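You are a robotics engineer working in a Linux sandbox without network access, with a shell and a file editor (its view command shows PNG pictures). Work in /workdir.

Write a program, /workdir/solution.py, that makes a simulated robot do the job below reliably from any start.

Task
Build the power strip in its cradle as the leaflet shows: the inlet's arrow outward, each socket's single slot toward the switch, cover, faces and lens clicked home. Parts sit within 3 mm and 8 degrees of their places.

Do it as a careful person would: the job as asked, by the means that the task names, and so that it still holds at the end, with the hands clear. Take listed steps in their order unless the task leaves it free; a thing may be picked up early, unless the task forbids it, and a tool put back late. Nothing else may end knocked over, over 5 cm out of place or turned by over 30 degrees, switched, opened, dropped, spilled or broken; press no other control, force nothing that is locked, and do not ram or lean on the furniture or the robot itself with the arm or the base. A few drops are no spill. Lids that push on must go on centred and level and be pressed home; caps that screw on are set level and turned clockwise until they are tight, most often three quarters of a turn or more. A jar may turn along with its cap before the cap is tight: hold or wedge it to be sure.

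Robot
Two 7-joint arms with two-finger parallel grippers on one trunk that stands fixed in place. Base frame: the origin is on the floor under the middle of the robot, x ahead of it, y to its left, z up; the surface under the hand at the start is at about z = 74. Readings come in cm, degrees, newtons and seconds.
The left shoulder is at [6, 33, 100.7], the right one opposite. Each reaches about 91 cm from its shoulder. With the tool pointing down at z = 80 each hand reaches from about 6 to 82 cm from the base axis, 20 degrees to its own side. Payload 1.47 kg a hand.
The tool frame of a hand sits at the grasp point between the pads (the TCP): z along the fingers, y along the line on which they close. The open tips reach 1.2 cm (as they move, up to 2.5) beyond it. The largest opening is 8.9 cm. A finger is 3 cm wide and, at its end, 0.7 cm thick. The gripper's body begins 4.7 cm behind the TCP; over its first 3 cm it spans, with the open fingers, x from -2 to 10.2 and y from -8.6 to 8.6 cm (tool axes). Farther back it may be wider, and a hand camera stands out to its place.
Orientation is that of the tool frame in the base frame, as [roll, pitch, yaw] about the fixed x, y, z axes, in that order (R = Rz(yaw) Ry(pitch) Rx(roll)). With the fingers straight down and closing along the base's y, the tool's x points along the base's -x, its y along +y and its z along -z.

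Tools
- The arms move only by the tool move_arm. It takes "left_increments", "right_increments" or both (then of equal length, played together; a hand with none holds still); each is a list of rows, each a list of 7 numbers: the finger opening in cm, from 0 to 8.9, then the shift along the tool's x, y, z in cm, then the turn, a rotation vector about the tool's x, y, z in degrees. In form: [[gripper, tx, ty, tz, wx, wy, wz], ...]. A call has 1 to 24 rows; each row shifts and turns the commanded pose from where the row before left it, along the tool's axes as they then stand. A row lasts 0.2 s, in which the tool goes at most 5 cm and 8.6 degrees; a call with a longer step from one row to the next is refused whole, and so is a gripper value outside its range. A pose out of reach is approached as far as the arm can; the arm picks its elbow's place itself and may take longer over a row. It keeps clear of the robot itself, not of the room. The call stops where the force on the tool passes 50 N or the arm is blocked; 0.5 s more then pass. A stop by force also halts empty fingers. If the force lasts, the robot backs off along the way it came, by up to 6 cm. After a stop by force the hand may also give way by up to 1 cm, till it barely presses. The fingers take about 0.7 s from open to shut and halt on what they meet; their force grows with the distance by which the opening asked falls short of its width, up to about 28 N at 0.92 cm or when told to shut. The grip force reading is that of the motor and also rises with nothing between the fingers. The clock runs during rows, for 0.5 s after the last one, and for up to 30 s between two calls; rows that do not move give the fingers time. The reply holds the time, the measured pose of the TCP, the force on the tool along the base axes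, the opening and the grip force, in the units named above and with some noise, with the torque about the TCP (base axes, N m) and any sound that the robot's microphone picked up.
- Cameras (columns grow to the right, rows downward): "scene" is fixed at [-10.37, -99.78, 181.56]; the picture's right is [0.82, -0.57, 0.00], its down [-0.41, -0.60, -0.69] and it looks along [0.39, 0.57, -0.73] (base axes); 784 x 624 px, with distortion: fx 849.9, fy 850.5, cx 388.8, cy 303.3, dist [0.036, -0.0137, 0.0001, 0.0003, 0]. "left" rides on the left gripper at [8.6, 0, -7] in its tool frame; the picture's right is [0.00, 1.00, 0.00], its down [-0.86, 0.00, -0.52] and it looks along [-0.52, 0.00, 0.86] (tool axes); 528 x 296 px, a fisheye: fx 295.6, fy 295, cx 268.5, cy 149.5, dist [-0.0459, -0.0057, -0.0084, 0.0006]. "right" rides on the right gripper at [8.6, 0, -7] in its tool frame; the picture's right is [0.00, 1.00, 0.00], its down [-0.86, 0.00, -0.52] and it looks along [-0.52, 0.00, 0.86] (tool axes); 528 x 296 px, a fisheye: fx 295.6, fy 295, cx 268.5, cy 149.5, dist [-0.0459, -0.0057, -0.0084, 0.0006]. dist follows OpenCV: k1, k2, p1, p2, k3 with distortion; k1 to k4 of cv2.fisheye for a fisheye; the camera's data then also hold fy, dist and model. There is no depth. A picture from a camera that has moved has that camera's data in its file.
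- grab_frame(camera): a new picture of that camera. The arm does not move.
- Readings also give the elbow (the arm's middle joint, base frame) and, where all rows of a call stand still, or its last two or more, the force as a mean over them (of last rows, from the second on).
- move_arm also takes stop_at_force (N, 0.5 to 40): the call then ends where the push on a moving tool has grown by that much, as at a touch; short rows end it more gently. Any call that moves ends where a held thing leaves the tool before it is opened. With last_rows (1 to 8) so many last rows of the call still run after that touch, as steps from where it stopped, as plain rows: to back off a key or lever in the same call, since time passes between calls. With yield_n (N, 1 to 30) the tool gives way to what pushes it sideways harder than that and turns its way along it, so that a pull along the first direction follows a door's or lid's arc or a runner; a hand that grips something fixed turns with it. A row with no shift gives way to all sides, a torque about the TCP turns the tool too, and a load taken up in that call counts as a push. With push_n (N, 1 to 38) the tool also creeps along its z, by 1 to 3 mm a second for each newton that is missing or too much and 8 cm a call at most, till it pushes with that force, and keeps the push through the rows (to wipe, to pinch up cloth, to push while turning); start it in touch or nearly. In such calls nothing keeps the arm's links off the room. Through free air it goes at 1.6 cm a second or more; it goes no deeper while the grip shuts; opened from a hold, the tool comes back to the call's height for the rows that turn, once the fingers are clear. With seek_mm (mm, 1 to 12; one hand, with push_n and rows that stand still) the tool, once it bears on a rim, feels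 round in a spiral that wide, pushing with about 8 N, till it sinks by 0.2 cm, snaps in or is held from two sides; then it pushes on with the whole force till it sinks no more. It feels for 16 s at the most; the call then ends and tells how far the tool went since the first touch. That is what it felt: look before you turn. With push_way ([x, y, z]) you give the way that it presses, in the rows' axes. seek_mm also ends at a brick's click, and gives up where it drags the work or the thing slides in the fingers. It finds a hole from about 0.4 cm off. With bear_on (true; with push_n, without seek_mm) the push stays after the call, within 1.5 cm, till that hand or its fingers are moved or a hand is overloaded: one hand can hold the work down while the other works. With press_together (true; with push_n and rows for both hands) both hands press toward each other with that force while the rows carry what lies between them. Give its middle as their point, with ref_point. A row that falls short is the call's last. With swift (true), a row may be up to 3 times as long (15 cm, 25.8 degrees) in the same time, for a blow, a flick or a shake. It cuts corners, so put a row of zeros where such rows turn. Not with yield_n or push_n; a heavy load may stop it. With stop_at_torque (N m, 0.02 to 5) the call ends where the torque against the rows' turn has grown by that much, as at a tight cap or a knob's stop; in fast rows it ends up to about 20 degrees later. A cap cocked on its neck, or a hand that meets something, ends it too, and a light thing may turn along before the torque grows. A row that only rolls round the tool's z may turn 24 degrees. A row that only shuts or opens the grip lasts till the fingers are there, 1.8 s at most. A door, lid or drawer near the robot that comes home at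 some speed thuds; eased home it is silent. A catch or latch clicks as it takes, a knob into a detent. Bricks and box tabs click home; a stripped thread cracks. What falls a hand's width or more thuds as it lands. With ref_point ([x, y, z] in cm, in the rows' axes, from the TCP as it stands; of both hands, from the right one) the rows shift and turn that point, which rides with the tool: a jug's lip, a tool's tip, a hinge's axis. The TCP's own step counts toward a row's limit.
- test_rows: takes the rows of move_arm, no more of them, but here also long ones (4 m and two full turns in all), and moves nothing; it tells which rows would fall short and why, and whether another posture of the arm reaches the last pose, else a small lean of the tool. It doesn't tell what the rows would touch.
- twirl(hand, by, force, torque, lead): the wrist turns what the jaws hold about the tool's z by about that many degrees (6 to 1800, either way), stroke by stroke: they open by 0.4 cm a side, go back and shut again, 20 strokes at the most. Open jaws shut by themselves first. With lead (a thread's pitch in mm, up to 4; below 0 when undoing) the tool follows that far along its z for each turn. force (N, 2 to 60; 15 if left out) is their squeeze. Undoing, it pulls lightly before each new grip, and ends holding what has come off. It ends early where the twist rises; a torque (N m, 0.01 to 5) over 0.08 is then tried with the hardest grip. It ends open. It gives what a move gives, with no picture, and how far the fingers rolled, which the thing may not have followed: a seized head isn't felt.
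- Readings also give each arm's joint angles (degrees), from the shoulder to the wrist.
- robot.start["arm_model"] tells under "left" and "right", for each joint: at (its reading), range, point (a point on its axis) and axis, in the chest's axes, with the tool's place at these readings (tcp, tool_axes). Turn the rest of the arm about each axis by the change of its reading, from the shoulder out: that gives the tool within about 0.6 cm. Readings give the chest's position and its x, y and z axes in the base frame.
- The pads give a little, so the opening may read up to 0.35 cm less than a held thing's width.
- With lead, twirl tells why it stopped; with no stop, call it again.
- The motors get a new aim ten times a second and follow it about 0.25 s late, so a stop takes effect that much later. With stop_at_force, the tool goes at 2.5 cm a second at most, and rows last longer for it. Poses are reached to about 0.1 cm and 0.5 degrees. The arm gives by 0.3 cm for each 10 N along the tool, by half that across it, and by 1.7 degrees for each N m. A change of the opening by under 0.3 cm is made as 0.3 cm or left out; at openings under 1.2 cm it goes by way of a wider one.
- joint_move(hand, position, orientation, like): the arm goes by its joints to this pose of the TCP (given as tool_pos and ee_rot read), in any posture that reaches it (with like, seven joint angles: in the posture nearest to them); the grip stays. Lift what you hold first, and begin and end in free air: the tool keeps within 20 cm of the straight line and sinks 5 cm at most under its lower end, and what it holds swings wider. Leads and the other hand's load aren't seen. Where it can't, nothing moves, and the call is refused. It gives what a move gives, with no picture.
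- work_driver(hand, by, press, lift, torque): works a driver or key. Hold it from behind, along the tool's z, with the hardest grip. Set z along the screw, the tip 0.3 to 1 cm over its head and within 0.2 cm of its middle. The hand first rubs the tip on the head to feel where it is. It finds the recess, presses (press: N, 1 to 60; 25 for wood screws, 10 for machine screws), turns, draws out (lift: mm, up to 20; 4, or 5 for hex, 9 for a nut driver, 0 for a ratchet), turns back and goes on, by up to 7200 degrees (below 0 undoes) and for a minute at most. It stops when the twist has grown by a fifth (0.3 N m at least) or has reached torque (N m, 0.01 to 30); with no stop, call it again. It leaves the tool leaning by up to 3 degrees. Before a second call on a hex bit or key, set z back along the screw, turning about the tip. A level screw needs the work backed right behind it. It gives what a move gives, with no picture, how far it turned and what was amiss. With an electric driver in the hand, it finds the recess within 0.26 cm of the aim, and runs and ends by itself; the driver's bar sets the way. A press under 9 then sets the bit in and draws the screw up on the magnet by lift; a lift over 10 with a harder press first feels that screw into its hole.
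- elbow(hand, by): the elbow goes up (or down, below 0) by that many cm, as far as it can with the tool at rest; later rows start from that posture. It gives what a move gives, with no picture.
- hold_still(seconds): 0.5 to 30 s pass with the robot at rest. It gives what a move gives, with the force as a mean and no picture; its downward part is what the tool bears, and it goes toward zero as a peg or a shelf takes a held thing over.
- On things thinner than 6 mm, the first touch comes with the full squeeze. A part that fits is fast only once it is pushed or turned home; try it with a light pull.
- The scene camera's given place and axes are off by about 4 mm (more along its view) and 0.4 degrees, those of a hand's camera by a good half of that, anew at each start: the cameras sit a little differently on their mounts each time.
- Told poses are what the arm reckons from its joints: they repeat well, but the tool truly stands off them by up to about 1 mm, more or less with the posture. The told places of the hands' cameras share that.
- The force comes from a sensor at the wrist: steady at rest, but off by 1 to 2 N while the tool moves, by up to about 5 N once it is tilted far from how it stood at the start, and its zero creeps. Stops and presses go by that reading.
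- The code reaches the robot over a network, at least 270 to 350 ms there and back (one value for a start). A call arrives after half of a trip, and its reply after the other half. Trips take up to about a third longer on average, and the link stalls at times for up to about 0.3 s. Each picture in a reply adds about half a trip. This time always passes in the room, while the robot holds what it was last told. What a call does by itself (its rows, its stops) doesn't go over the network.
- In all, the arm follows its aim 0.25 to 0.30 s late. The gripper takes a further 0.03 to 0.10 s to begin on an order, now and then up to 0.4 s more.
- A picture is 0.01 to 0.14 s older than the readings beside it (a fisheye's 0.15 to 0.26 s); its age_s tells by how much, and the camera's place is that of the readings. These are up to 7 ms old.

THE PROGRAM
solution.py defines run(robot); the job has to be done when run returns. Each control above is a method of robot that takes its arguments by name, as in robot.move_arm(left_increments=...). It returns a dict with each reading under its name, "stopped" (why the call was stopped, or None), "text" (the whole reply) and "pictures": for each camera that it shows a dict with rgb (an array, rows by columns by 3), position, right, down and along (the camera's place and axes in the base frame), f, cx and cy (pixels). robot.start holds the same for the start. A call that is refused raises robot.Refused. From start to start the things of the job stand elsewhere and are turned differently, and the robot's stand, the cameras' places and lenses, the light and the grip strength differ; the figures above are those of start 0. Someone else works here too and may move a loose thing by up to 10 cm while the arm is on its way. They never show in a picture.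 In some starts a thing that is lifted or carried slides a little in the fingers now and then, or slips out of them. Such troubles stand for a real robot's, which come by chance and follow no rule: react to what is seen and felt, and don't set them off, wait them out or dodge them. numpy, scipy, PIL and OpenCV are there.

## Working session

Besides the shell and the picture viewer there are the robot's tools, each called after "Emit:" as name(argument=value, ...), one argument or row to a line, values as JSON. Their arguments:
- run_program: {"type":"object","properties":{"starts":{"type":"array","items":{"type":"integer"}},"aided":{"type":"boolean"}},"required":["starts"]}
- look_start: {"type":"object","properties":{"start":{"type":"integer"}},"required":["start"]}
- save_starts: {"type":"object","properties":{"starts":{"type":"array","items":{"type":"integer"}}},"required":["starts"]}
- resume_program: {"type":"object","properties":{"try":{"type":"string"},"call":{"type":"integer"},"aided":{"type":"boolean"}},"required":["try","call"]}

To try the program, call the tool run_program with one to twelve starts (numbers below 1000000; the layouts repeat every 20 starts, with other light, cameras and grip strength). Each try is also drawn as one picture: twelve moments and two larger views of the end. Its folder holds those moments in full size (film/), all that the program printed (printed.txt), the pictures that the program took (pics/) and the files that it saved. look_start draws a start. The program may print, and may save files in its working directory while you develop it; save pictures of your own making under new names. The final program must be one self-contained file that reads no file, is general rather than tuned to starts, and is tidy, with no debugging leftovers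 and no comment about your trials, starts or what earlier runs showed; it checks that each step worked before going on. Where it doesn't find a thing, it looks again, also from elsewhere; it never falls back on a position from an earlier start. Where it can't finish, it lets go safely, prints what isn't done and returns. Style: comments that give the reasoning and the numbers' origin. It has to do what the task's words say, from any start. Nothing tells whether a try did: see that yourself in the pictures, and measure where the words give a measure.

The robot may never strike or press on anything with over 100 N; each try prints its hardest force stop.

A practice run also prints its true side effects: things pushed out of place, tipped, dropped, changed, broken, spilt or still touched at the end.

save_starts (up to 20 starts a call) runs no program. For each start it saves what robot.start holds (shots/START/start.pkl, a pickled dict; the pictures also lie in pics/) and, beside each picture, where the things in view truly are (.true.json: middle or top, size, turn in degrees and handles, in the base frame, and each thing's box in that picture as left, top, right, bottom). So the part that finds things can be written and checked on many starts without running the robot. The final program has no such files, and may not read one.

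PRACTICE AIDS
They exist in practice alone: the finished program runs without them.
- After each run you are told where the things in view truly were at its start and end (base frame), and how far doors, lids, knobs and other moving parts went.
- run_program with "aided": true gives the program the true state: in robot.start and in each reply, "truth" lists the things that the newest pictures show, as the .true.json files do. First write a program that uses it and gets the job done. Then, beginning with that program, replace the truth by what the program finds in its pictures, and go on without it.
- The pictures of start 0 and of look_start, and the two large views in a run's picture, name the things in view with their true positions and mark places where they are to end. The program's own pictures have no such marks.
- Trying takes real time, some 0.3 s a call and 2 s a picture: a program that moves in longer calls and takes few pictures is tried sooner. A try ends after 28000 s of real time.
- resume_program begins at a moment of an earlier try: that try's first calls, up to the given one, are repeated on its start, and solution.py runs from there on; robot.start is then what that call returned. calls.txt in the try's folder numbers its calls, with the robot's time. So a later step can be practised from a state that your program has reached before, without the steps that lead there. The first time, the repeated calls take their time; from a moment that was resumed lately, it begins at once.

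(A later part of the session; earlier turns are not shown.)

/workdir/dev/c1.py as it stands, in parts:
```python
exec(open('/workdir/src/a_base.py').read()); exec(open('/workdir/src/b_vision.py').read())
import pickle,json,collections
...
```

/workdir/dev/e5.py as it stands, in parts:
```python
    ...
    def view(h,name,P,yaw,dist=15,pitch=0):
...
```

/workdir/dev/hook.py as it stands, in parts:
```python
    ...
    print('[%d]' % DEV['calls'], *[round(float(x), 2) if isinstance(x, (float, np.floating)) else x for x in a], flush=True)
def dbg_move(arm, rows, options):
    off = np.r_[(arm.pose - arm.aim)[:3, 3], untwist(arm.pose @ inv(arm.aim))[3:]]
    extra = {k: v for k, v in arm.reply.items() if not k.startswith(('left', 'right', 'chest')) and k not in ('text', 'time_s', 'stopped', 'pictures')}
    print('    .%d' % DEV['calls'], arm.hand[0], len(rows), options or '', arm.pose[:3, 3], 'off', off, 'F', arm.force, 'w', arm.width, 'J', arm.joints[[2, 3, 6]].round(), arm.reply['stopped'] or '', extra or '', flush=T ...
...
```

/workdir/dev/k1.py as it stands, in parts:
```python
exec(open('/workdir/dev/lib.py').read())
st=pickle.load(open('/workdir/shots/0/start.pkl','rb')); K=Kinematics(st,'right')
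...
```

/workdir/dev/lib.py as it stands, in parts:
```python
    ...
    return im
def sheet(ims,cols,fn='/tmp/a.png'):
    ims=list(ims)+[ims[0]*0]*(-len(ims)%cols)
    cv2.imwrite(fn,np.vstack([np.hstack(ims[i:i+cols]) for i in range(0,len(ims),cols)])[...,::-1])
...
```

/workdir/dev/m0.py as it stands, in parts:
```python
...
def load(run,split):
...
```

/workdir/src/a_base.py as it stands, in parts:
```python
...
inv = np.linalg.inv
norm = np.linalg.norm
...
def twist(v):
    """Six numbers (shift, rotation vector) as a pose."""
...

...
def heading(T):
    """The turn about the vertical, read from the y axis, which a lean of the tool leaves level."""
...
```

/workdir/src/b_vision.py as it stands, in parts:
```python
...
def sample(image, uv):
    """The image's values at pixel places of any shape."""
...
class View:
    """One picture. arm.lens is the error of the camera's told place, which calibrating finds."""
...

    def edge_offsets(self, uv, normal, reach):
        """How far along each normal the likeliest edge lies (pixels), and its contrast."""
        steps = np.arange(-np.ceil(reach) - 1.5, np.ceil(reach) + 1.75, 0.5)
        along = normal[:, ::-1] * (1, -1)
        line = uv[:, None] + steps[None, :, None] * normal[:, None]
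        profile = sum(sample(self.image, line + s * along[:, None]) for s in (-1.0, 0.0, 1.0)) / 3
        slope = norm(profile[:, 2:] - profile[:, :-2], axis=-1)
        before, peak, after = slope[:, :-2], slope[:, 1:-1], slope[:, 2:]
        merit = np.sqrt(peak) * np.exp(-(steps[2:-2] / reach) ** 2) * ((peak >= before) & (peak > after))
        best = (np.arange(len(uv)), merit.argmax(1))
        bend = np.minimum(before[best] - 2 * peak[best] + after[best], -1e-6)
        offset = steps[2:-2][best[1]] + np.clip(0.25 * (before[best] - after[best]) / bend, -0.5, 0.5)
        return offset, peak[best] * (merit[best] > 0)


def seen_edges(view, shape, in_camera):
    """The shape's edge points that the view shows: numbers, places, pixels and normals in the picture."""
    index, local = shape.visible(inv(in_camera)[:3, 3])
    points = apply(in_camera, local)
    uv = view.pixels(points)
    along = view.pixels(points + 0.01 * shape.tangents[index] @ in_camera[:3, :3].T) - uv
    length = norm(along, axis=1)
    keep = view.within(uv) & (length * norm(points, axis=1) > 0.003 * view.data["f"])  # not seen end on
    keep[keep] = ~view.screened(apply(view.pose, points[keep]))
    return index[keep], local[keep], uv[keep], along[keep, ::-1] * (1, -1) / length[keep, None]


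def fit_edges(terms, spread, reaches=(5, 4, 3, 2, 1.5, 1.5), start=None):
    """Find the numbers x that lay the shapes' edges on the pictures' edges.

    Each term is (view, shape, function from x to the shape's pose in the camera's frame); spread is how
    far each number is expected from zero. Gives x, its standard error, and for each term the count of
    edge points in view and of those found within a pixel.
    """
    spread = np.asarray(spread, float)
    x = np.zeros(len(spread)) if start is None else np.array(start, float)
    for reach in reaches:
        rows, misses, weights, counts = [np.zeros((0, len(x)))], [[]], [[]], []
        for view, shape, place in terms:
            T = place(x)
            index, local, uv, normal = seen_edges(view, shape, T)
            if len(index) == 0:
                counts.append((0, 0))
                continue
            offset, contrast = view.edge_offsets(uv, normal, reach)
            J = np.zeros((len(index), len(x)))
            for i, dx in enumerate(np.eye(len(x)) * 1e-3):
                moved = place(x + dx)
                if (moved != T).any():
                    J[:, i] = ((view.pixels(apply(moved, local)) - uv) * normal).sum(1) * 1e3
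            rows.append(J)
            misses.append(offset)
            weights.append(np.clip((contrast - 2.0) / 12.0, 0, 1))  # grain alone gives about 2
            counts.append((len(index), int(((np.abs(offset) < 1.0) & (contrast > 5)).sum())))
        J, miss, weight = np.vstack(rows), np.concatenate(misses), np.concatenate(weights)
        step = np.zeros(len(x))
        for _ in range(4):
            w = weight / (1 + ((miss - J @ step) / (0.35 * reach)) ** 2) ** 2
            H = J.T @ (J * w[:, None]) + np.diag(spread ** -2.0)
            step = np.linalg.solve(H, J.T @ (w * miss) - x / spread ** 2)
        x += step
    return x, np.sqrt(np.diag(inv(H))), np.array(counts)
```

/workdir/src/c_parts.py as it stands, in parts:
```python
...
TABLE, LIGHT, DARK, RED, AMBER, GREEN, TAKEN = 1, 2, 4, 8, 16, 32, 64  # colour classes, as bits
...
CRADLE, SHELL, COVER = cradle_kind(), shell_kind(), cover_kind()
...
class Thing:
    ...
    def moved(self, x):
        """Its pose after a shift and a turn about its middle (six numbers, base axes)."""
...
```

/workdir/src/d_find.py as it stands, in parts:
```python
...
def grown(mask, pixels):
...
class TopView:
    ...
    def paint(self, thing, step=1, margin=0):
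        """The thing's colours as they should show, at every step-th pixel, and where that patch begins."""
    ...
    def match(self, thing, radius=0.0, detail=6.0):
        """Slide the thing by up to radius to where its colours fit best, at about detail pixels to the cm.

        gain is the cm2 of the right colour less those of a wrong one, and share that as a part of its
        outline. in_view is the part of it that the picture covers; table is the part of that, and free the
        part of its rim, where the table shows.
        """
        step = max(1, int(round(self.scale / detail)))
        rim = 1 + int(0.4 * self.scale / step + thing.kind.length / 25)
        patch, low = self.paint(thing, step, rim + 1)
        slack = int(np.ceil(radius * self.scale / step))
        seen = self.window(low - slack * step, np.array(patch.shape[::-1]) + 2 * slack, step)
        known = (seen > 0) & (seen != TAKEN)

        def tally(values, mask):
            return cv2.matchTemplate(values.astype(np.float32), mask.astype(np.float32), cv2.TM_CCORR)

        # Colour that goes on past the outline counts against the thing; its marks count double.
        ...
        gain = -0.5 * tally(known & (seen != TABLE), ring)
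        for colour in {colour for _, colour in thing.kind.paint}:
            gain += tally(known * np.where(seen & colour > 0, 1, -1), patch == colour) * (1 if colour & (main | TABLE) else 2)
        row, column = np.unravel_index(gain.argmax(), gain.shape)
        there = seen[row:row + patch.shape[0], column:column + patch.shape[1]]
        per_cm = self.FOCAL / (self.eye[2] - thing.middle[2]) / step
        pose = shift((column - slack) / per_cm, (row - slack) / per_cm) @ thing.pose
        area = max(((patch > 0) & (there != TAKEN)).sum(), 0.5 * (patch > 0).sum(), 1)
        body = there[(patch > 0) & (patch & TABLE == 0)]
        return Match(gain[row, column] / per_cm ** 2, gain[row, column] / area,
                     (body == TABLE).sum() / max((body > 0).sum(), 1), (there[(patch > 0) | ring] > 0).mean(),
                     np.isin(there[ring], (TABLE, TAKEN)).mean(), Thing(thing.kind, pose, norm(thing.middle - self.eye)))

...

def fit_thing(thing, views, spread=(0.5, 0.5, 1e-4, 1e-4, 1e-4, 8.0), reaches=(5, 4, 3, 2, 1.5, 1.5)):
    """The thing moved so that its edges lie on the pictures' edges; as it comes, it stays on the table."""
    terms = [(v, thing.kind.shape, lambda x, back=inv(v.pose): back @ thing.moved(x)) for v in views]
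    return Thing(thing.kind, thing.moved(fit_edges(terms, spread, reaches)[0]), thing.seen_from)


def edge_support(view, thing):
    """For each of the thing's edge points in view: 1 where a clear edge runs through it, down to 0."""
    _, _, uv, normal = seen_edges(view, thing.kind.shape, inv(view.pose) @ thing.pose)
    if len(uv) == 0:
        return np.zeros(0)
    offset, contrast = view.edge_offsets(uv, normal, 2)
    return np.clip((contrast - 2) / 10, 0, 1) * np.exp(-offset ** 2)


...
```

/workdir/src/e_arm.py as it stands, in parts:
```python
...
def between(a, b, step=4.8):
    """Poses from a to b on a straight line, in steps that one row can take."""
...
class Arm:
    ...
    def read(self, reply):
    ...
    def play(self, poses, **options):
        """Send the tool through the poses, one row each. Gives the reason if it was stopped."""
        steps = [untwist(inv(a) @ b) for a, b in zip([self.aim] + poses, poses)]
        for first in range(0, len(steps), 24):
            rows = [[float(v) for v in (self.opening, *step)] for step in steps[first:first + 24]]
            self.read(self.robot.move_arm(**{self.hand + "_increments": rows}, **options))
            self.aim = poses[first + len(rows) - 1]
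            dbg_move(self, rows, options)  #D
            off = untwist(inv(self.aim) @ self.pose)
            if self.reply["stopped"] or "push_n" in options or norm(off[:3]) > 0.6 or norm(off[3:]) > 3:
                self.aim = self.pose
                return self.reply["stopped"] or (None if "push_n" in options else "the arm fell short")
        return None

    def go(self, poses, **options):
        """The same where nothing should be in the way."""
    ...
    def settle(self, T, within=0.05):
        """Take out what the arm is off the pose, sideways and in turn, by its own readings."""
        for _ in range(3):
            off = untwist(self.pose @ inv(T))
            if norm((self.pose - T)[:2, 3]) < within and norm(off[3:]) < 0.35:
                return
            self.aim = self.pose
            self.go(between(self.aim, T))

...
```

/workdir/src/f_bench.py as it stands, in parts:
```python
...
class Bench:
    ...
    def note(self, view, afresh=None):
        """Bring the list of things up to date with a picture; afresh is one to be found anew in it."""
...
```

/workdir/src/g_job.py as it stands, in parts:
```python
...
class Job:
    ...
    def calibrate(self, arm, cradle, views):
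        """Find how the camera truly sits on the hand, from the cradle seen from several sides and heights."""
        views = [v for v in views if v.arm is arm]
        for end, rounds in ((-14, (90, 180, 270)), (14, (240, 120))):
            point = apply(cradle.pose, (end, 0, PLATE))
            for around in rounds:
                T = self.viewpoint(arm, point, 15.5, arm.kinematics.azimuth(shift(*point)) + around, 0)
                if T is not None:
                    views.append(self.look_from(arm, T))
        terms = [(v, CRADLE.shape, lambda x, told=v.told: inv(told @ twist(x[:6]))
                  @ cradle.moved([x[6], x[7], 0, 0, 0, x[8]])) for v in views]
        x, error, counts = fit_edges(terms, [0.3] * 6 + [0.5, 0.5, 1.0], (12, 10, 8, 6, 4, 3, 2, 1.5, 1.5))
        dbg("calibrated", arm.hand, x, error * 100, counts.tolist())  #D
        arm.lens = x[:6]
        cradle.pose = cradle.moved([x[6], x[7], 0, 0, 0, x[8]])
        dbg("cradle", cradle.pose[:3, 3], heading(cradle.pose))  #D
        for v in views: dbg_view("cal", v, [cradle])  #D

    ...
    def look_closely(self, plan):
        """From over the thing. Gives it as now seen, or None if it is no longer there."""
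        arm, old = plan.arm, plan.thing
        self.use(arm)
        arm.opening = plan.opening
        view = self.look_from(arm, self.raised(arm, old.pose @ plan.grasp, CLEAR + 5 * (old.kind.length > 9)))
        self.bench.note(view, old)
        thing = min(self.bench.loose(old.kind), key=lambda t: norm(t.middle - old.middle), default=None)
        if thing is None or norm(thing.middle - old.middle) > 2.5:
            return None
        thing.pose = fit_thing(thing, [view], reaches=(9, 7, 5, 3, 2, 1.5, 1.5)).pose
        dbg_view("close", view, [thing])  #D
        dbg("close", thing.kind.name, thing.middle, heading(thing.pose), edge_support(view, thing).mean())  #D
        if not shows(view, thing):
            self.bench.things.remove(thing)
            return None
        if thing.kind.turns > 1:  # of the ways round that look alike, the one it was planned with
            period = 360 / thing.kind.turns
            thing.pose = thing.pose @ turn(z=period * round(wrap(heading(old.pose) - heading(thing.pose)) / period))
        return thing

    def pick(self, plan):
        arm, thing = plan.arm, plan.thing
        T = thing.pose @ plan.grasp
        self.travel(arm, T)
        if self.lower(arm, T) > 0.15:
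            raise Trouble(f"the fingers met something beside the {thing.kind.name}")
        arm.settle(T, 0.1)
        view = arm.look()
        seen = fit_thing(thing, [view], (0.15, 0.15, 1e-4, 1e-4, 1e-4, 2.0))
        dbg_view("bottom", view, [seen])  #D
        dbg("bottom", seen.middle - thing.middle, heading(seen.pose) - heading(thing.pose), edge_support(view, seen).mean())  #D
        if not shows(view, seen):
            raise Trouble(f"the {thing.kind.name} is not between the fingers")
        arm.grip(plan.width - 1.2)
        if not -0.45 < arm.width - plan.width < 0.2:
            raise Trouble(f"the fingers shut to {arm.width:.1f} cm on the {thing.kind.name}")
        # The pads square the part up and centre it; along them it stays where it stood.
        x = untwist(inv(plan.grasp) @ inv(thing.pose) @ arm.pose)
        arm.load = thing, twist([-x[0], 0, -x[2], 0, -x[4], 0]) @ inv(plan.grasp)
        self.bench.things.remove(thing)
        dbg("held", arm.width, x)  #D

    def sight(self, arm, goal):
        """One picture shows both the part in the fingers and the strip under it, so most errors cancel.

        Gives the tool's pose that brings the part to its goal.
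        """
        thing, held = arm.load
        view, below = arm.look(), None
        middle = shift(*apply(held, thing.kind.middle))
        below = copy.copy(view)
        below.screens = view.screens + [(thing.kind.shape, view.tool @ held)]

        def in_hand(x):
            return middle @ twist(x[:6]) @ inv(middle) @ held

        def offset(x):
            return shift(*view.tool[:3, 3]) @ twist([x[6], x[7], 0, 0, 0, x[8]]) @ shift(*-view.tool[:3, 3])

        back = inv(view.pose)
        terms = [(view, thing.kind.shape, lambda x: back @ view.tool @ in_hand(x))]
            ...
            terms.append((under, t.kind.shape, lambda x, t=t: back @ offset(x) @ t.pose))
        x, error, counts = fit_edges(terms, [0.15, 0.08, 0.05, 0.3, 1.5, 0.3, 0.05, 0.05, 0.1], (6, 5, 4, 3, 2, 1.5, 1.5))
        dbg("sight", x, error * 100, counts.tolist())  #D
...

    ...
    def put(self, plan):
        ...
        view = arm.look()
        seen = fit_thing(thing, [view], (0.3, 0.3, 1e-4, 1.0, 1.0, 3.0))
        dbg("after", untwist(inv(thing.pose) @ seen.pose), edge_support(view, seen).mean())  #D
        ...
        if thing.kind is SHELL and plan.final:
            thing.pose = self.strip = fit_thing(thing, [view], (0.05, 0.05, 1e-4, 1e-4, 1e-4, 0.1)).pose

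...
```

```bash
cd /workdir; cat > dev/sh.py <<'E'
import sys,glob,cv2,numpy as np
# sh.py RUN cols pattern...
d=glob.glob('/workdir/runs/%03d_*'%int(sys.argv[1]))[0]; cols=int(sys.argv[2])
fs=sum([sorted(glob.glob(f'{d}/v{p}*.jpg')) for p in sys.argv[3:]],[])
ims=[]
for f in fs:
    im=cv2.imread(f); cv2.putText(im,f.split('/')[-1][:-4],(5,20),0,.7,(0,255,255),2)
    w=min(1056,1800//cols); ims.append(cv2.resize(im,(w,w*592//1056),interpolation=cv2.INTER_AREA))
ims+=[ims[0]*0]*(-len(ims)%cols)
cv2.imwrite('/tmp/a.png',np.vstack([np.hstack(ims[i:i+cols]) for i in range(0,len(ims),cols)]))
E
head -85 runs/008_start0/printed.txt | cut -c1-230; python3 dev/sh.py 8 2 '*note' '*close' '*bottom' 064
```

```text
    .1 r 3  [ 43.6  -33.72 112.03] off [-0.05 -0.01  0.03 -0.   -0.1  -0.  ] F [-0.1  0.1  0. ] w 8.88 J [ 47. 110. 156.]  
    .2 l 4  [ 45.28   9.64 111.98] off [-0.03  0.02 -0.02  0.    0.    0.  ] F [ 0.1 -0.1 -0.2] w 8.88 J [   3.   96. -149.]  
[3] swing right [-33.6 -29.5   0.9 119.1   0.6  90.5  -0.4] None
[4] swing left [-32.5 -29.7   0.2 119.3   0.2  90.3  -0.2] None
    .5 l 1  [ 33.01  49.99 112.01] off [ 0.03 -0.01 -0.01 -0.   -0.   -0.2 ] F [0.1 0.  0. ] w 8.88 J [  0. 119.  -0.]  
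    .6 l 6  [ 36.2   26.9  111.55] off [-0.05 -0.03 -0.07  0.17  0.2   0.  ] F [ 0.  -0.1  0.1] w 8.88 J [ 16. 147.  -3.]  
    .8 l 7  [ 63.28  26.96 111.52] off [ 0.03  0.03 -0.1   0.17  0.3   0.  ] F [ 0.4  0.1 -0.2] w 8.88 J [ 33. 108.   8.]  
    .10 r 1  [ 32.99 -50.02 112.01] off [ 0.03 -0.01 -0.02 -0.05 -0.08  0.4 ] F [0.  0.2 0. ] w 8.88 J [  1. 119.  -1.]  
    .11 l 9  [ 33.04  49.97 105.97] off [ 0.05 -0.01 -0.03  0.28 -0.06  0.1 ] F [ 0.2 -0.1  0.1] w 8.88 J [  6. 131.  -3.]  
    .12 r 6  [ 36.4  -42.04 111.4 ] off [-0.    0.05 -0.12 -0.43 -0.1  -0.06] F [-0.5  0.7  0.4] w 8.88 J [ -4. 146. -23.]  
    .14 r 7  [ 63.37 -41.99 111.54] off [-0.03  0.1   0.02 -0.17  0.1   0.4 ] F [-0.4  0.5  0.4] w 8.88 J [  2. 107. -15.]  
    .16 r 9  [ 63.3  -10.05 111.35] off [-0.1   0.04 -0.17 -0.26  0.2   0.15] F [-0.4  0.5  0.6] w 8.88 J [21. 96. 35.]  
    .18 r 7  [ 38.32 -10.03 111.4 ] off [-0.08  0.06 -0.12 -0.26 -0.3   0.24] F [-0.3  0.4  0.8] w 8.88 J [ 24. 134.  38.]  
[19] stand [[83.0, 9.0], [83.0, -3.5], [83.5, -20.5], [84.0, -32.0], [96.0, -39.5], [103.5, -39.5], [103.5, 16.0], [95.5, 16.0]] [-1.   -0.03 82.86]
    .20 r 9  [57.38 -7.2  82.15] off [ 0.04  0.06 -0.12 -0.2  -0.2   0.21] F [ 0.1  0.2 -0.2] w 8.88 J [ 21. 102.  36.]  
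    .21 r 1  [57.31 -7.22 82.15] off [-0.03  0.04 -0.12 -0.1  -0.2   0.21] F [ 0.  -0.3  0.1] w 0.0 J [ 21. 102.  36.]  
    .22 r 9 {'stop_at_force': 6.0} [57.37 -7.24 78.12] off [ 0.03  0.02 -0.09 -0.1  -0.2   0.21] F [0.  0.1 0.3] w 0.0 J [ 20. 102.  37.]  
    .23 r 21 {'stop_at_force': 3.0} [57.33 -7.25 77.21] off [-0.01  0.01  1.   -0.1  -0.2   0.21] F [0.  0.  0.2] w 0.0 J [ 19. 103.  37.] stopped in row 11 (right hand): the force on the tool changed by as much as was asked; the 
[23] level right 74.0 [0.  0.  0.2]
    .24 r 3  [57.26 -7.25 84.14] off [-0.07  0.   -0.07 -0.   -0.    0.  ] F [-0.2 -0.3  0. ] w 0.0 J [ 21. 101.  35.]  
    .25 r 1  [57.31 -7.24 84.2 ] off [-0.02  0.01 -0.01 -0.   -0.    0.  ] F [-0.3  0.1  0.1] w 8.88 J [ 21. 101.  35.]  
    .26 r 13  [ 33.01 -49.96 106.12] off [ 0.02  0.06  0.12 -0.25  0.16 -0.1 ] F [ 0.4  0.1 -0.1] w 8.88 J [ -6. 130.   4.]  
    .27 l 17  [57.55 -7.09 82.03] off [ 0.21  0.17 -0.25  0.1  -0.    0.01] F [-0.3 -0.1 -0.5] w 8.88 J [34. 75. 53.]  
    .28 l 1  [57.49 -7.17 81.93] off [ 0.15  0.09 -0.35  0.1  -0.    0.01] F [ 0.  -0.2 -0.4] w 0.0 J [34. 75. 53.]  
    .29 l 9 {'stop_at_force': 6.0} [57.45 -7.1  77.8 ] off [ 0.11  0.16 -0.41  0.1  -0.    0.01] F [ 0.  -0.3  0. ] w 0.0 J [32. 76. 53.]  
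    .30 l 21 {'stop_at_force': 3.0} [57.47 -7.14 77.25] off [ 0.13  0.12  1.04  0.1  -0.    0.01] F [-0.2  0.   0.6] w 0.0 J [32. 76. 54.] stopped in row 9 (left hand): the force on the tool changed by as much as was asked; the co
[30] level left 74.04 [-0.2  0.   0.6]
    .31 l 3  [57.44 -7.11 84.25] off [-0.03  0.03  0.   -0.   -0.1  -0.  ] F [-0.2 -0.1 -0.3] w 0.0 J [33. 75. 52.]  
    .32 l 1  [57.44 -7.13 84.22] off [-0.03  0.01 -0.03 -0.    0.    0.  ] F [-0.2 -0.1  0. ] w 8.88 J [33. 74. 52.]  
    .33 l 21  [57.58  1.29 82.32] off [-0.08 -0.06  0.04  0.31 -0.08 -0.28] F [-0.1 -0.1 -0.1] w 8.88 J [ 54.  90. -66.]  
    .34 l 3 {'stop_at_force': 6.0} [57.69  1.35 81.23] off [ 0.03  0.    0.1   0.31 -0.08 -0.08] F [-0.2 -0.4  0. ] w 8.88 J [ 54.  90. -65.]  
    .36 l 1  [57.64  1.4  82.4 ] off [-0.02  0.05  0.12  0.31 -0.08 -0.08] F [ 0.1 -0.3 -0.3] w 8.88 J [ 54.  90. -66.]  
    .37 l 12  [56.75  1.04 82.37] off [ 0.02 -0.02  0.09  0.19  0.12  0.12] F [ 0.  -0.2 -0.4] w 8.88 J [41. 93. 19.]  
    .38 l 3 {'stop_at_force': 6.0} [56.77  1.03 81.26] off [ 0.04 -0.03  0.13  0.19  0.12 -0.08] F [ 0.3 -0.2 -0.1] w 8.88 J [40. 93. 19.]  
    .40 l 1  [56.73  1.06 82.34] off [-0.   -0.    0.06  0.11  0.17 -0.08] F [ 0.  -0.2 -0.2] w 8.88 J [40. 93. 19.]  
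    .41 l 12  [57.11  0.14 82.38] off [ 0.09  0.    0.1  -0.05 -0.08  0.22] F [-0.2  0.  -0.3] w 8.88 J [ 24.  92. 102.]  
    .42 l 3 {'stop_at_force': 6.0} [57.04  0.12 81.27] off [ 0.02 -0.02  0.14 -0.05 -0.08  0.02] F [ 0.1 -0.3  0.1] w 8.88 J [ 23.  92. 102.]  
[43] calibrated left [ 0.19  0.16 -0.19 -0.01 -0.26  0.19 -0.32  0.11 -0.16] [0.88 1.39 1.36 4.54 2.64 5.76 1.73 0.68 7.04] [[842, 711], [685, 636], [317, 101], [379, 230], [398, 363]]
[43] cradle [ 57.01 -13.15  74.  ] -90.17
    .44 l 1  [57.03  0.16 82.43] off [ 0.01  0.02  0.15 -0.05 -0.08  0.02] F [ 0.1 -0.2 -0.2] w 8.88 J [ 24.  92. 101.]  
    .45 l 17  [ 32.85  49.84 106.31] off [-0.14 -0.14  0.31  0.28 -0.06  0.2 ] F [-0.3 -0.4 -0.2] w 8.88 J [ -6. 130.   4.]  
    .46 r 17  [56.6   1.23 82.07] off [-0.07 -0.09 -0.21 -0.53  0.25  0.14] F [-0.1  0.   0.1] w 8.88 J [ 23.  90. 101.]  
    .47 r 3 {'stop_at_force': 6.0} [56.61  1.24 80.7 ] off [-0.06 -0.08 -0.27 -0.53  0.25  0.14] F [-0.3 -0.1  0.1] w 8.88 J [ 25.  90. 102.]  
    .49 r 1  [56.58  1.25 81.9 ] off [-0.09 -0.07 -0.38 -0.44  0.31  0.14] F [-0.3  0.2 -0.2] w 8.88 J [ 25.  90. 102.]  
    .50 r 12  [56.53  0.42 81.95] off [-0.05 -0.04 -0.33 -0.22  0.33  0.15] F [ 0.2  0.  -0.3] w 8.88 J [41. 91. 19.]  
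    .51 r 3 {'stop_at_force': 6.0} [56.56  0.37 80.62] off [-0.02 -0.09 -0.35 -0.28  0.42 -0.05] F [-0.1  0.1  0.3] w 8.88 J [40. 91. 19.]  
    .53 r 1  [56.49  0.33 81.92] off [-0.09 -0.13 -0.36 -0.28  0.42 -0.05] F [-0.2 -0.1 -0.2] w 8.88 J [41. 91. 19.]  
    .54 r 12  [57.39  0.22 81.9 ] off [-0.05 -0.16 -0.38 -0.19  0.11  0.25] F [-0.1  0.   0.2] w 8.88 J [ 55.  88. -65.]  
    .55 r 3 {'stop_at_force': 6.0} [57.39  0.29 80.66] off [-0.05 -0.09 -0.31 -0.19  0.11  0.15] F [ 0.1 -0.1  0. ] w 8.88 J [ 54.  88. -65.]  
    .57 r 1  [57.34  0.27 81.87] off [-0.1  -0.11 -0.41 -0.19  0.11  0.15] F [-0.2  0.  -0.1] w 8.88 J [ 55.  88. -65.]  
    .58 r 8  [ 56.65 -27.85  82.11] off [-0.13 -0.12 -0.17 -0.09  0.04 -0.07] F [-0.2 -0.2  0.2] w 8.88 J [ 54. 117. -38.]  
    .59 r 3 {'stop_at_force': 6.0} [ 56.71 -27.77  80.78] off [-0.07 -0.04 -0.19 -0.18  0.08  0.13] F [-0.3  0.   0.3] w 8.88 J [ 52. 117. -37.]  
    .61 r 1  [ 56.7  -27.82  82.02] off [-0.08 -0.09 -0.26 -0.18  0.08  0.13] F [-0.3  0.   0. ] w 8.88 J [ 53. 117. -38.]  
    .62 r 15  [ 56.47 -26.64  82.07] off [-0.09  0.06 -0.21 -0.12  0.16 -0.17] F [-0.2  0.5  0.1] w 8.88 J [ 32. 118.  72.]  
    .63 r 3 {'stop_at_force': 6.0} [ 56.52 -26.72  80.73] off [-0.04 -0.02 -0.24 -0.18  0.24 -0.07] F [ 0.  -0.1 -0.2] w 8.88 J [ 31. 118.  73.]  
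[64] calibrated right [ 0.09  0.24  0.24 -0.19  0.34 -0.2  -0.2  -0.29  0.1 ] [0.5  0.44 0.64 1.09 1.48 1.3  0.25 0.32 0.92] [[842, 678], [782, 710], [680, 605], [807, 634], [315, 266], [592, 463], [359, 321], [295, 263], [402, 33
[64] cradle [ 56.81 -13.45  74.  ] -90.07
[64]   thing cradle [ 56.81 -13.45  74.73] -90.07 64.32 False
[64]   thing contact block [45.87 -4.66 75.04] -10.89 56.85 True
[64]   thing contact block [41.87  8.44 75.04] 120.27 50.48 True
[64]   thing contact block [43.05 17.29 75.04] 22.96 48.01 True
[64]   thing inlet [61.81 34.01 75.5 ] 79.65 51.78 True
[64]   thing switch [53.23 10.13 76.2 ] 78.24 50.49 True
[64]   thing shutter [48.95 39.76 74.6 ] 80.38 49.8 True
[64]   thing cover [68.24 -7.81 75.52] -90.94 58.03 True
[64]   thing contact block [ 75.83 -11.56  75.04] 22.14 61.24 True
[64]   thing shutter [68.25 25.36 74.6 ] 53.33 47.37 True
[64]   thing shutter [67.48 20.5  74.6 ] 113.36 47.76 True
[64]   thing resistor [68.41 30.08 74.5 ] 145.88 47.55 True
[64]   thing shell [ 40.83 -25.12  74.85] -87.35 50.06 True
[64]   thing rail rest [ 58.64 -51.59  74.54] 172.97 51.31 True
[64]   thing rail [ 58.78 -49.79  75.25] 172.98 51.31 True
[64]   thing rail [ 58.33 -53.68  75.25] 172.13 51.31 True
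[64]   thing socket face [ 48.43 -66.13  74.74] 130.7 53.58 True
[64]   thing socket face [ 55.65 -37.57  74.74] 0.55 49.85 True
[64]   thing socket face [ 44.19 -57.17  74.74] -1.78 49.73 True
[64]   thing socket face [ 74.47 -32.69  74.74] -24.21 48.68 True
[64]   thing lens [ 66.29 -35.81  74.72] 40.0 47.66 True
[64] PLAN shell right [ 40.83 -25.12  74.85] yaw -87.35 lean -0.0 5.6 7.4 [ 56.81 -13.45  74.75] True
    .65 r 1  [ 56.52 -26.75  82.11] off [-0.04 -0.05 -0.17 -0.12  0.16 -0.07] F [-0.2  0.1  0.1] w 7.4 J [ 32. 118.  72.]  
    .66 r 19  [ 40.77 -25.11  87.13] off [-0.06  0.01 -0.15 -0.3  -0.01 -0.05] F [-0.2  0.   0.2] w 7.4 J [ 41. 148. -92.]  
[67] close shell [ 40.54 -25.26  74.85] -87.84 0.5
    .68 r 2  [ 40.56 -25.29  82.73] off [ 0.02 -0.03 -0.07 -0.3   0.09  0.34] F [-0.1  0.   0. ] w 7.4 J [ 43. 151. -88.]  
    .69 r 13 {'stop_at_force': 6.0} [ 40.5  -25.36  76.3 ] off [-0.04 -0.1  -0.12 -0.31  0.19 -0.16] F [ 0.  -0.1  0.2] w 7.4 J [ 42. 153. -72.]  
    .70 r 1  [ 40.55 -25.24  76.41] off [ 0.01  0.02 -0.01  0.1  -0.1   0.34] F [-0.2  0.1 -0.3] w 7.4 J [ 43. 153. -73.]  
```

View /tmp/a.png

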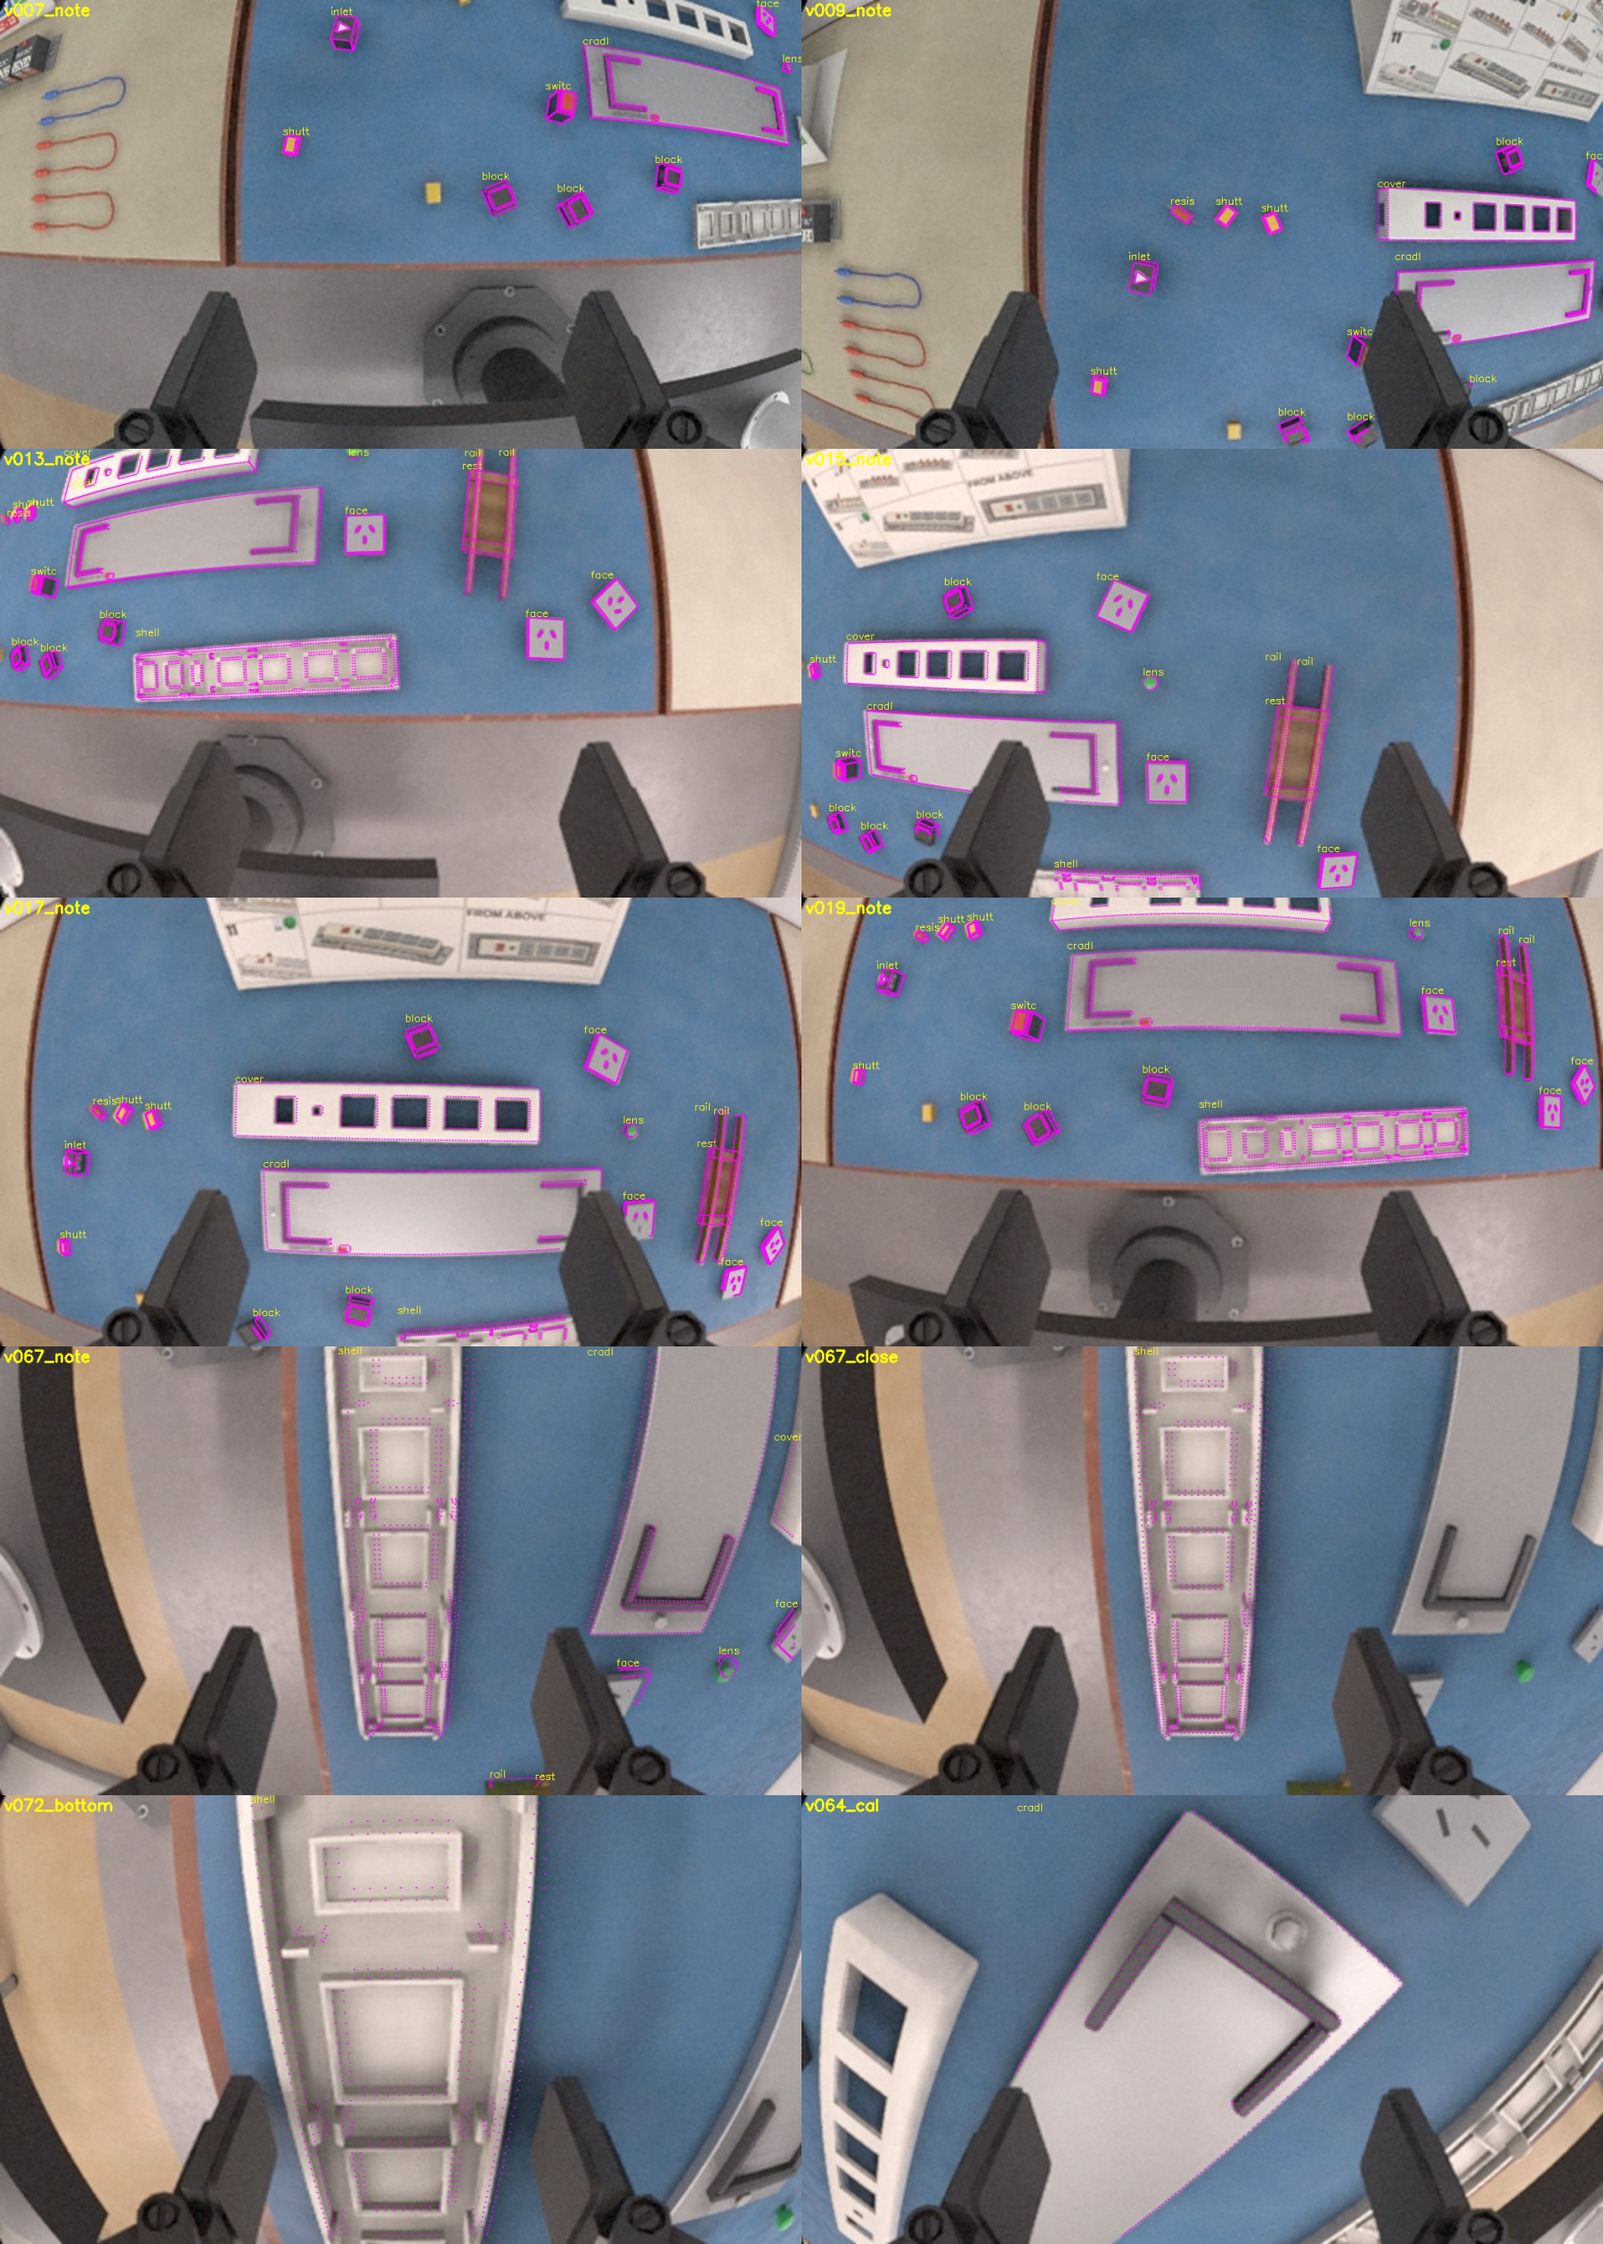

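```bash
cd /workdir; grep -m1 "stopped in row" runs/008_start0/printed.txt; python3 - <<'E'
s=open('/workdir/src/b_vision.py').read()
a=s.index("    def edge_offsets("); b=s.index("def seen_edges(")
s=s[:a]+'''    def slopes(self, uv, normal, reach):
        """How steeply the colour changes along each normal, at every half pixel within reach."""
        steps = np.arange(-2 * int(np.ceil(reach)) - 1, 2 * int(np.ceil(reach)) + 2) / 2
        along = normal[:, ::-1] * (1, -1)
        line = uv[:, None] + steps[None, :, None] * normal[:, None]
        profile = sum(sample(self.image, line + s * along[:, None]) for s in (-1.0, 0.0, 1.0)) / 3
        return steps[1:-1], norm(profile[:, 2:] - profile[:, :-2], axis=-1)

    def edge_offsets(self, uv, normal, reach):
        """How far along each normal the likeliest edge lies (pixels), and its contrast."""
        steps, slope = self.slopes(uv, normal, reach + 1)
        before, peak, after = slope[:, :-2], slope[:, 1:-1], slope[:, 2:]
        merit = np.sqrt(peak) * np.exp(-(steps[1:-1] / reach) ** 2) * ((peak >= before) & (peak > after))
        best = (np.arange(len(uv)), merit.argmax(1))
        bend = np.minimum(before[best] - 2 * peak[best] + after[best], -1e-6)
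        offset = steps[1:-1][best[1]] + np.clip(0.25 * (before[best] - after[best]) / bend, -0.5, 0.5)
        return offset, peak[best] * (merit[best] > 0)

    def best_offsets(self, uv, normal, moves):
        """The same, for points that must move together: moves holds their pixels per standard deviation.

        Thin walls have edges side by side, where the nearest is often the wrong one. So many moves are
        drawn, and more round the best of them.
        """
        ways, sizes, _ = np.linalg.svd(moves, full_matrices=False)
        moves = (ways * sizes)[:, sizes > 0.2 * np.sqrt(len(uv))]
        some = slice(None, None, len(uv) // 250 + 1)
        steps, slope = self.slopes(uv[some], normal[some], min(45.0, 1 + 2.5 * norm(moves, axis=1).max()))
        strength, random = np.sqrt(slope), np.random.default_rng(0)
        tries = np.zeros((1, moves.shape[1]))
        for count, scatter in ((3000, 1.0), (40, 0.25), (30, 0.08)):
            near = np.repeat(tries, count, 0)
            tries = np.vstack([tries, near + scatter * random.standard_normal(near.shape)])
            index = np.clip(np.rint(2 * (tries @ moves[some].T - steps[0])).astype(int), 0, len(steps) - 1)
            merit = strength[np.arange(len(strength)), index].mean(1) - 0.02 * (tries ** 2).sum(1)
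            tries = tries[np.argsort(-merit)[:25]]
        return moves @ tries[0], np.full(len(uv), 99.0)


'''+s[b:]
s=s.replace("def fit_edges(terms, spread, reaches=(5, 4, 3, 2, 1.5, 1.5), start=None):","def fit_edges(terms, spread):")
s=s.replace('''    x = np.zeros(len(spread)) if start is None else np.array(start, float)
    for reach in reaches:
''','''    x = np.zeros(len(spread))
    for reach in (None, 3, 2, 1.5, 1.5):  # first a search, then the nearest edges within so many pixels
''')
s=s.replace('''            offset, contrast = view.edge_offsets(uv, normal, reach)
            J = np.zeros''','''            J = np.zeros''')
s=s.replace('''            rows.append(J)
''','''            offset, contrast = view.edge_offsets(uv, normal, reach) if reach else view.best_offsets(uv, normal, J * spread)
            rows.append(J)
''')
s=s.replace('''        for _ in range(4):
            w = weight / (1 + ((miss - J @ step) / (0.35 * reach)) ** 2) ** 2
''','''        for scale in (0.35 * reach,) * 4 if reach else (100, 8, 4, 2):
            w = weight / (1 + ((miss - J @ step) / scale) ** 2) ** 2
''')
open('/workdir/src/b_vision.py','w').write(s)
s=open('/workdir/src/d_find.py').read()
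a=s.index("def fit_thing("); b=s.index("def edge_support(")
s=s[:a]+'''def fit_thing(thing, views, slack=0.35, tilt=False):
    """The thing moved by about slack at its ends so that its edges lie on the pictures' edges."""
    angle = min(8.0, np.degrees(1.4 * slack / thing.kind.length))
    spread = [slack, slack, 1e-4] + [angle if tilt else 1e-4] * 2 + [angle]
    terms = [(v, thing.kind.shape, lambda x, back=inv(v.pose): back @ thing.moved(x)) for v in views]
    return Thing(thing.kind, thing.moved(fit_edges(terms, spread)[0]), thing.seen_from)


'''+s[b:]
s=s.replace("patch, low = self.paint(thing, step, rim + 1)","patch, low = self.paint(thing, step, rim + 3)")
s=s.replace('''        body = there[''','''        beyond = there[grown(patch > 0, rim + 2) & ~ring & (patch == 0)]
        body = there[''')
s=s.replace("np.isin(there[ring], (TABLE, TAKEN)).mean()","np.isin(beyond[beyond > 0], (TABLE, TAKEN)).sum() / max((beyond > 0).sum(), 1),\n                     ")
s=s.replace("                     , Thing(thing.kind, pose","                     Thing(thing.kind, pose")
open('/workdir/src/d_find.py','w').write(s)
s=open('/workdir/src/g_job.py').read()
s=s.replace(", (12, 10, 8, 6, 4, 3, 2, 1.5, 1.5))",")").replace(", reaches=(9, 7, 5, 3, 2, 1.5, 1.5))",", 0.5)")
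s=s.replace("(0.15, 0.15, 1e-4, 1e-4, 1e-4, 2.0))","0.15)").replace(", (6, 5, 4, 3, 2, 1.5, 1.5))",")").replace("(0.3, 0.3, 1e-4, 1.0, 1.0, 3.0))","0.2, True)").replace("(0.05, 0.05, 1e-4, 1e-4, 1e-4, 0.1))","0.05)")
open('/workdir/src/g_job.py','w').write(s)
s=open('/workdir/src/e_arm.py').read()
s=s.replace('''            if self.reply["stopped"] or "push_n" in options or norm(off[:3]) > 0.6 or norm(off[3:]) > 3:
                self.aim = self.pose
                return self.reply["stopped"] or (None if "push_n" in options else "the arm fell short")
''','''            short = "push_n" not in options and (norm(off[:3]) > 1.2 or norm(off[3:]) > 3)
            if self.reply["stopped"] or short:
                self.aim = self.pose
                return self.reply["stopped"] or "the arm fell short"
        self.aim = self.pose  # rows count from the commanded pose, which this tells best
''')
s=s.replace('''            self.aim = self.pose
            self.go(between(self.aim, T))''','''            self.go(between(self.aim, T))''')
open('/workdir/src/e_arm.py','w').write(s)
E
sed -i 's/^def dbg_move/def dbg(*a): pass\ndef dbg_move/;' /dev/null
cat >> dev/lib.py <<'E'
def dbg(*a): print(*[round(float(x), 2) if isinstance(x, (float, np.floating)) else x for x in a])
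def dbg_view(*a): pass
def dbg_terms(*a): pass
def dbg_things(*a): pass
KINDS={k.name:k for k in globals().values() if isinstance(k,Kind)}
class A0: pass
def records(run):
    d=glob.glob('/workdir/runs/%03d_*'%run)[0]; out=[]
    with open(d+'/log.pkl','rb') as f:
        while True:
            try: out.append(pickle.load(f))
            except EOFError: return out
def view_of(r,arm=None):
    if arm is None: arm=A0(); arm.lens=r['lens']
    arm.mount=r['mount']; arm.width=r['width']; arm.hand=r['hand']
    return View({**r['pic'],'rgb':cv2.imdecode(r['pic']['png'],1)},arm)
def things_of(r):
    out=[]
    for n,p,l,sf in r['things']: t=Thing(KINDS[n],p,sf); t.loose=l; out.append(t)
    return out
E
sed -i 's/^KINDS=.*/KINDS={k.name:k for k in list(globals().values()) if isinstance(k,Kind)}/' dev/lib.py
grep -n "beyond" -A2 src/d_find.py | tail -8
cat > dev/t4.py <<'E'
exec(open('/workdir/dev/lib.py').read())
R=records(8); rng=np.random.default_rng(1)
for r in R:
    if r['tag'] in('close','bottom'):
        v=view_of(r); t=things_of(r)[0]
        for i in range(6):
            t0=time.time(); u=Thing(t.kind,t.moved(rng.normal(size=6)*[.4,.4,0,0,0,1])); f=fit_thing(u,[v],.5); print(r['tag'],f.middle,round(heading(f.pose),2),edge_support(v,f).mean().round(2),round(time.time()-t0,2))
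for h in('left','right'):
    arm=A0(); arm.lens=np.zeros(6); rs=[r for r in R if r['tag']=='cal' and r['hand']==h]; views=[view_of(r,arm) for r in rs]
    for i in range(3):
        cradle=things_of(rs[0])[0]; cradle.pose=cradle.moved(rng.normal(size=6)*[.3,.3,0,0,0,.3])
        terms = [(v, CRADLE.shape, lambda x, told=v.told: inv(told @ twist(x[:6])) @ cradle.moved([x[6], x[7], 0, 0, 0, x[8]])) for v in views]
        x, error, counts = fit_edges(terms, [0.3] * 6 + [0.5, 0.5, 1.0]); P=cradle.moved([x[6], x[7], 0, 0, 0, x[8]]); print(h,x[:6],P[:2,3],round(heading(P),2),(counts[:,1]/counts[:,0]))
b=Bench()
for r in R[:6]:
    t0=time.time(); b.note(view_of(r)); print(len(b.things),time.time()-t0)
E
python3 dev/t4.py
```

```text
    .23 r 21 {'stop_at_force': 3.0} [57.33 -7.25 77.21] off [-0.01  0.01  1.   -0.1  -0.2   0.21] F [0.  0.  0.2] w 0.0 J [ 19. 103.  37.] stopped in row 11 (right hand): the force on the tool changed by as much as was asked; the commanded pose now lies on the row's line, as far along as the tool got {'stopped in row 11 (right hand)': "the force on the tool changed by as much as was asked; the commanded pose now lies on the row's line, as far along as the tool got"}
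118:        beyond = there[grown(patch > 0, rim + 2) & ~ring & (patch == 0)]
119-        body = there[(patch > 0) & (patch & TABLE == 0)]
120-        return Match(gain[row, column] / per_cm ** 2, gain[row, column] / area,
--
122:                     np.isin(beyond[beyond > 0], (TABLE, TAKEN)).sum() / max((beyond > 0).sum(), 1),
123-                     Thing(thing.kind, pose, norm(thing.middle - self.eye)))
124-
close [ 40.32 -25.27  74.85] -86.86 0.71 0.03
close [ 40.34 -25.5   74.85] -86.84 0.76 0.03
close [ 40.32 -25.27  74.85] -86.86 0.71 0.03
close [ 40.34 -25.5   74.85] -86.84 0.76 0.03
close [ 40.34 -25.5   74.85] -86.84 0.76 0.03
close [ 40.34 -25.5   74.85] -86.84 0.76 0.03
bottom [ 40.34 -25.51  74.85] -86.75 0.62 0.03
bottom [ 40.34 -25.51  74.85] -86.79 0.62 0.03
bottom [ 40.34 -25.51  74.85] -86.71 0.61 0.03
bottom [ 40.34 -25.51  74.85] -86.82 0.62 0.03
bottom [ 40.34 -25.51  74.85] -86.71 0.61 0.03
bottom [ 40.34 -25.51  74.85] -86.71 0.61 0.03
left [ 0.06  0.39 -0.05 -0.02 -0.01  0.08] [ 56.87 -13.35] -90.0 [0.87 0.92 0.91 0.8  0.9 ]
left [ 0.06  0.39 -0.05 -0.02 -0.01  0.07] [ 56.87 -13.35] -90.0 [0.87 0.93 0.91 0.8  0.9 ]
left [ 0.06  0.39 -0.05 -0.02 -0.01  0.07] [ 56.87 -13.35] -89.99 [0.87 0.92 0.91 0.8  0.9 ]
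right [ 0.09  0.24  0.24 -0.19  0.34 -0.2 ] [ 56.81 -13.45] -90.07 [0.81 0.91 0.89 0.78 0.84 0.79 0.89 0.89 0.84]
right [ 0.09  0.24  0.24 -0.19  0.34 -0.2 ] [ 56.81 -13.45] -90.07 [0.8  0.91 0.89 0.79 0.84 0.78 0.89 0.89 0.84]
right [ 0.09  0.24  0.24 -0.19  0.34 -0.2 ] [ 56.81 -13.45] -90.07 [0.81 0.91 0.89 0.79 0.84 0.78 0.89 0.89 0.84]
10 4.205085277557373
15 2.329831600189209
22 0.7253170013427734
22 0.20386004447937012
22 0.08317756652832031
22 0.1012730598449707sed: couldn't edit /dev/null: not a regular file
```

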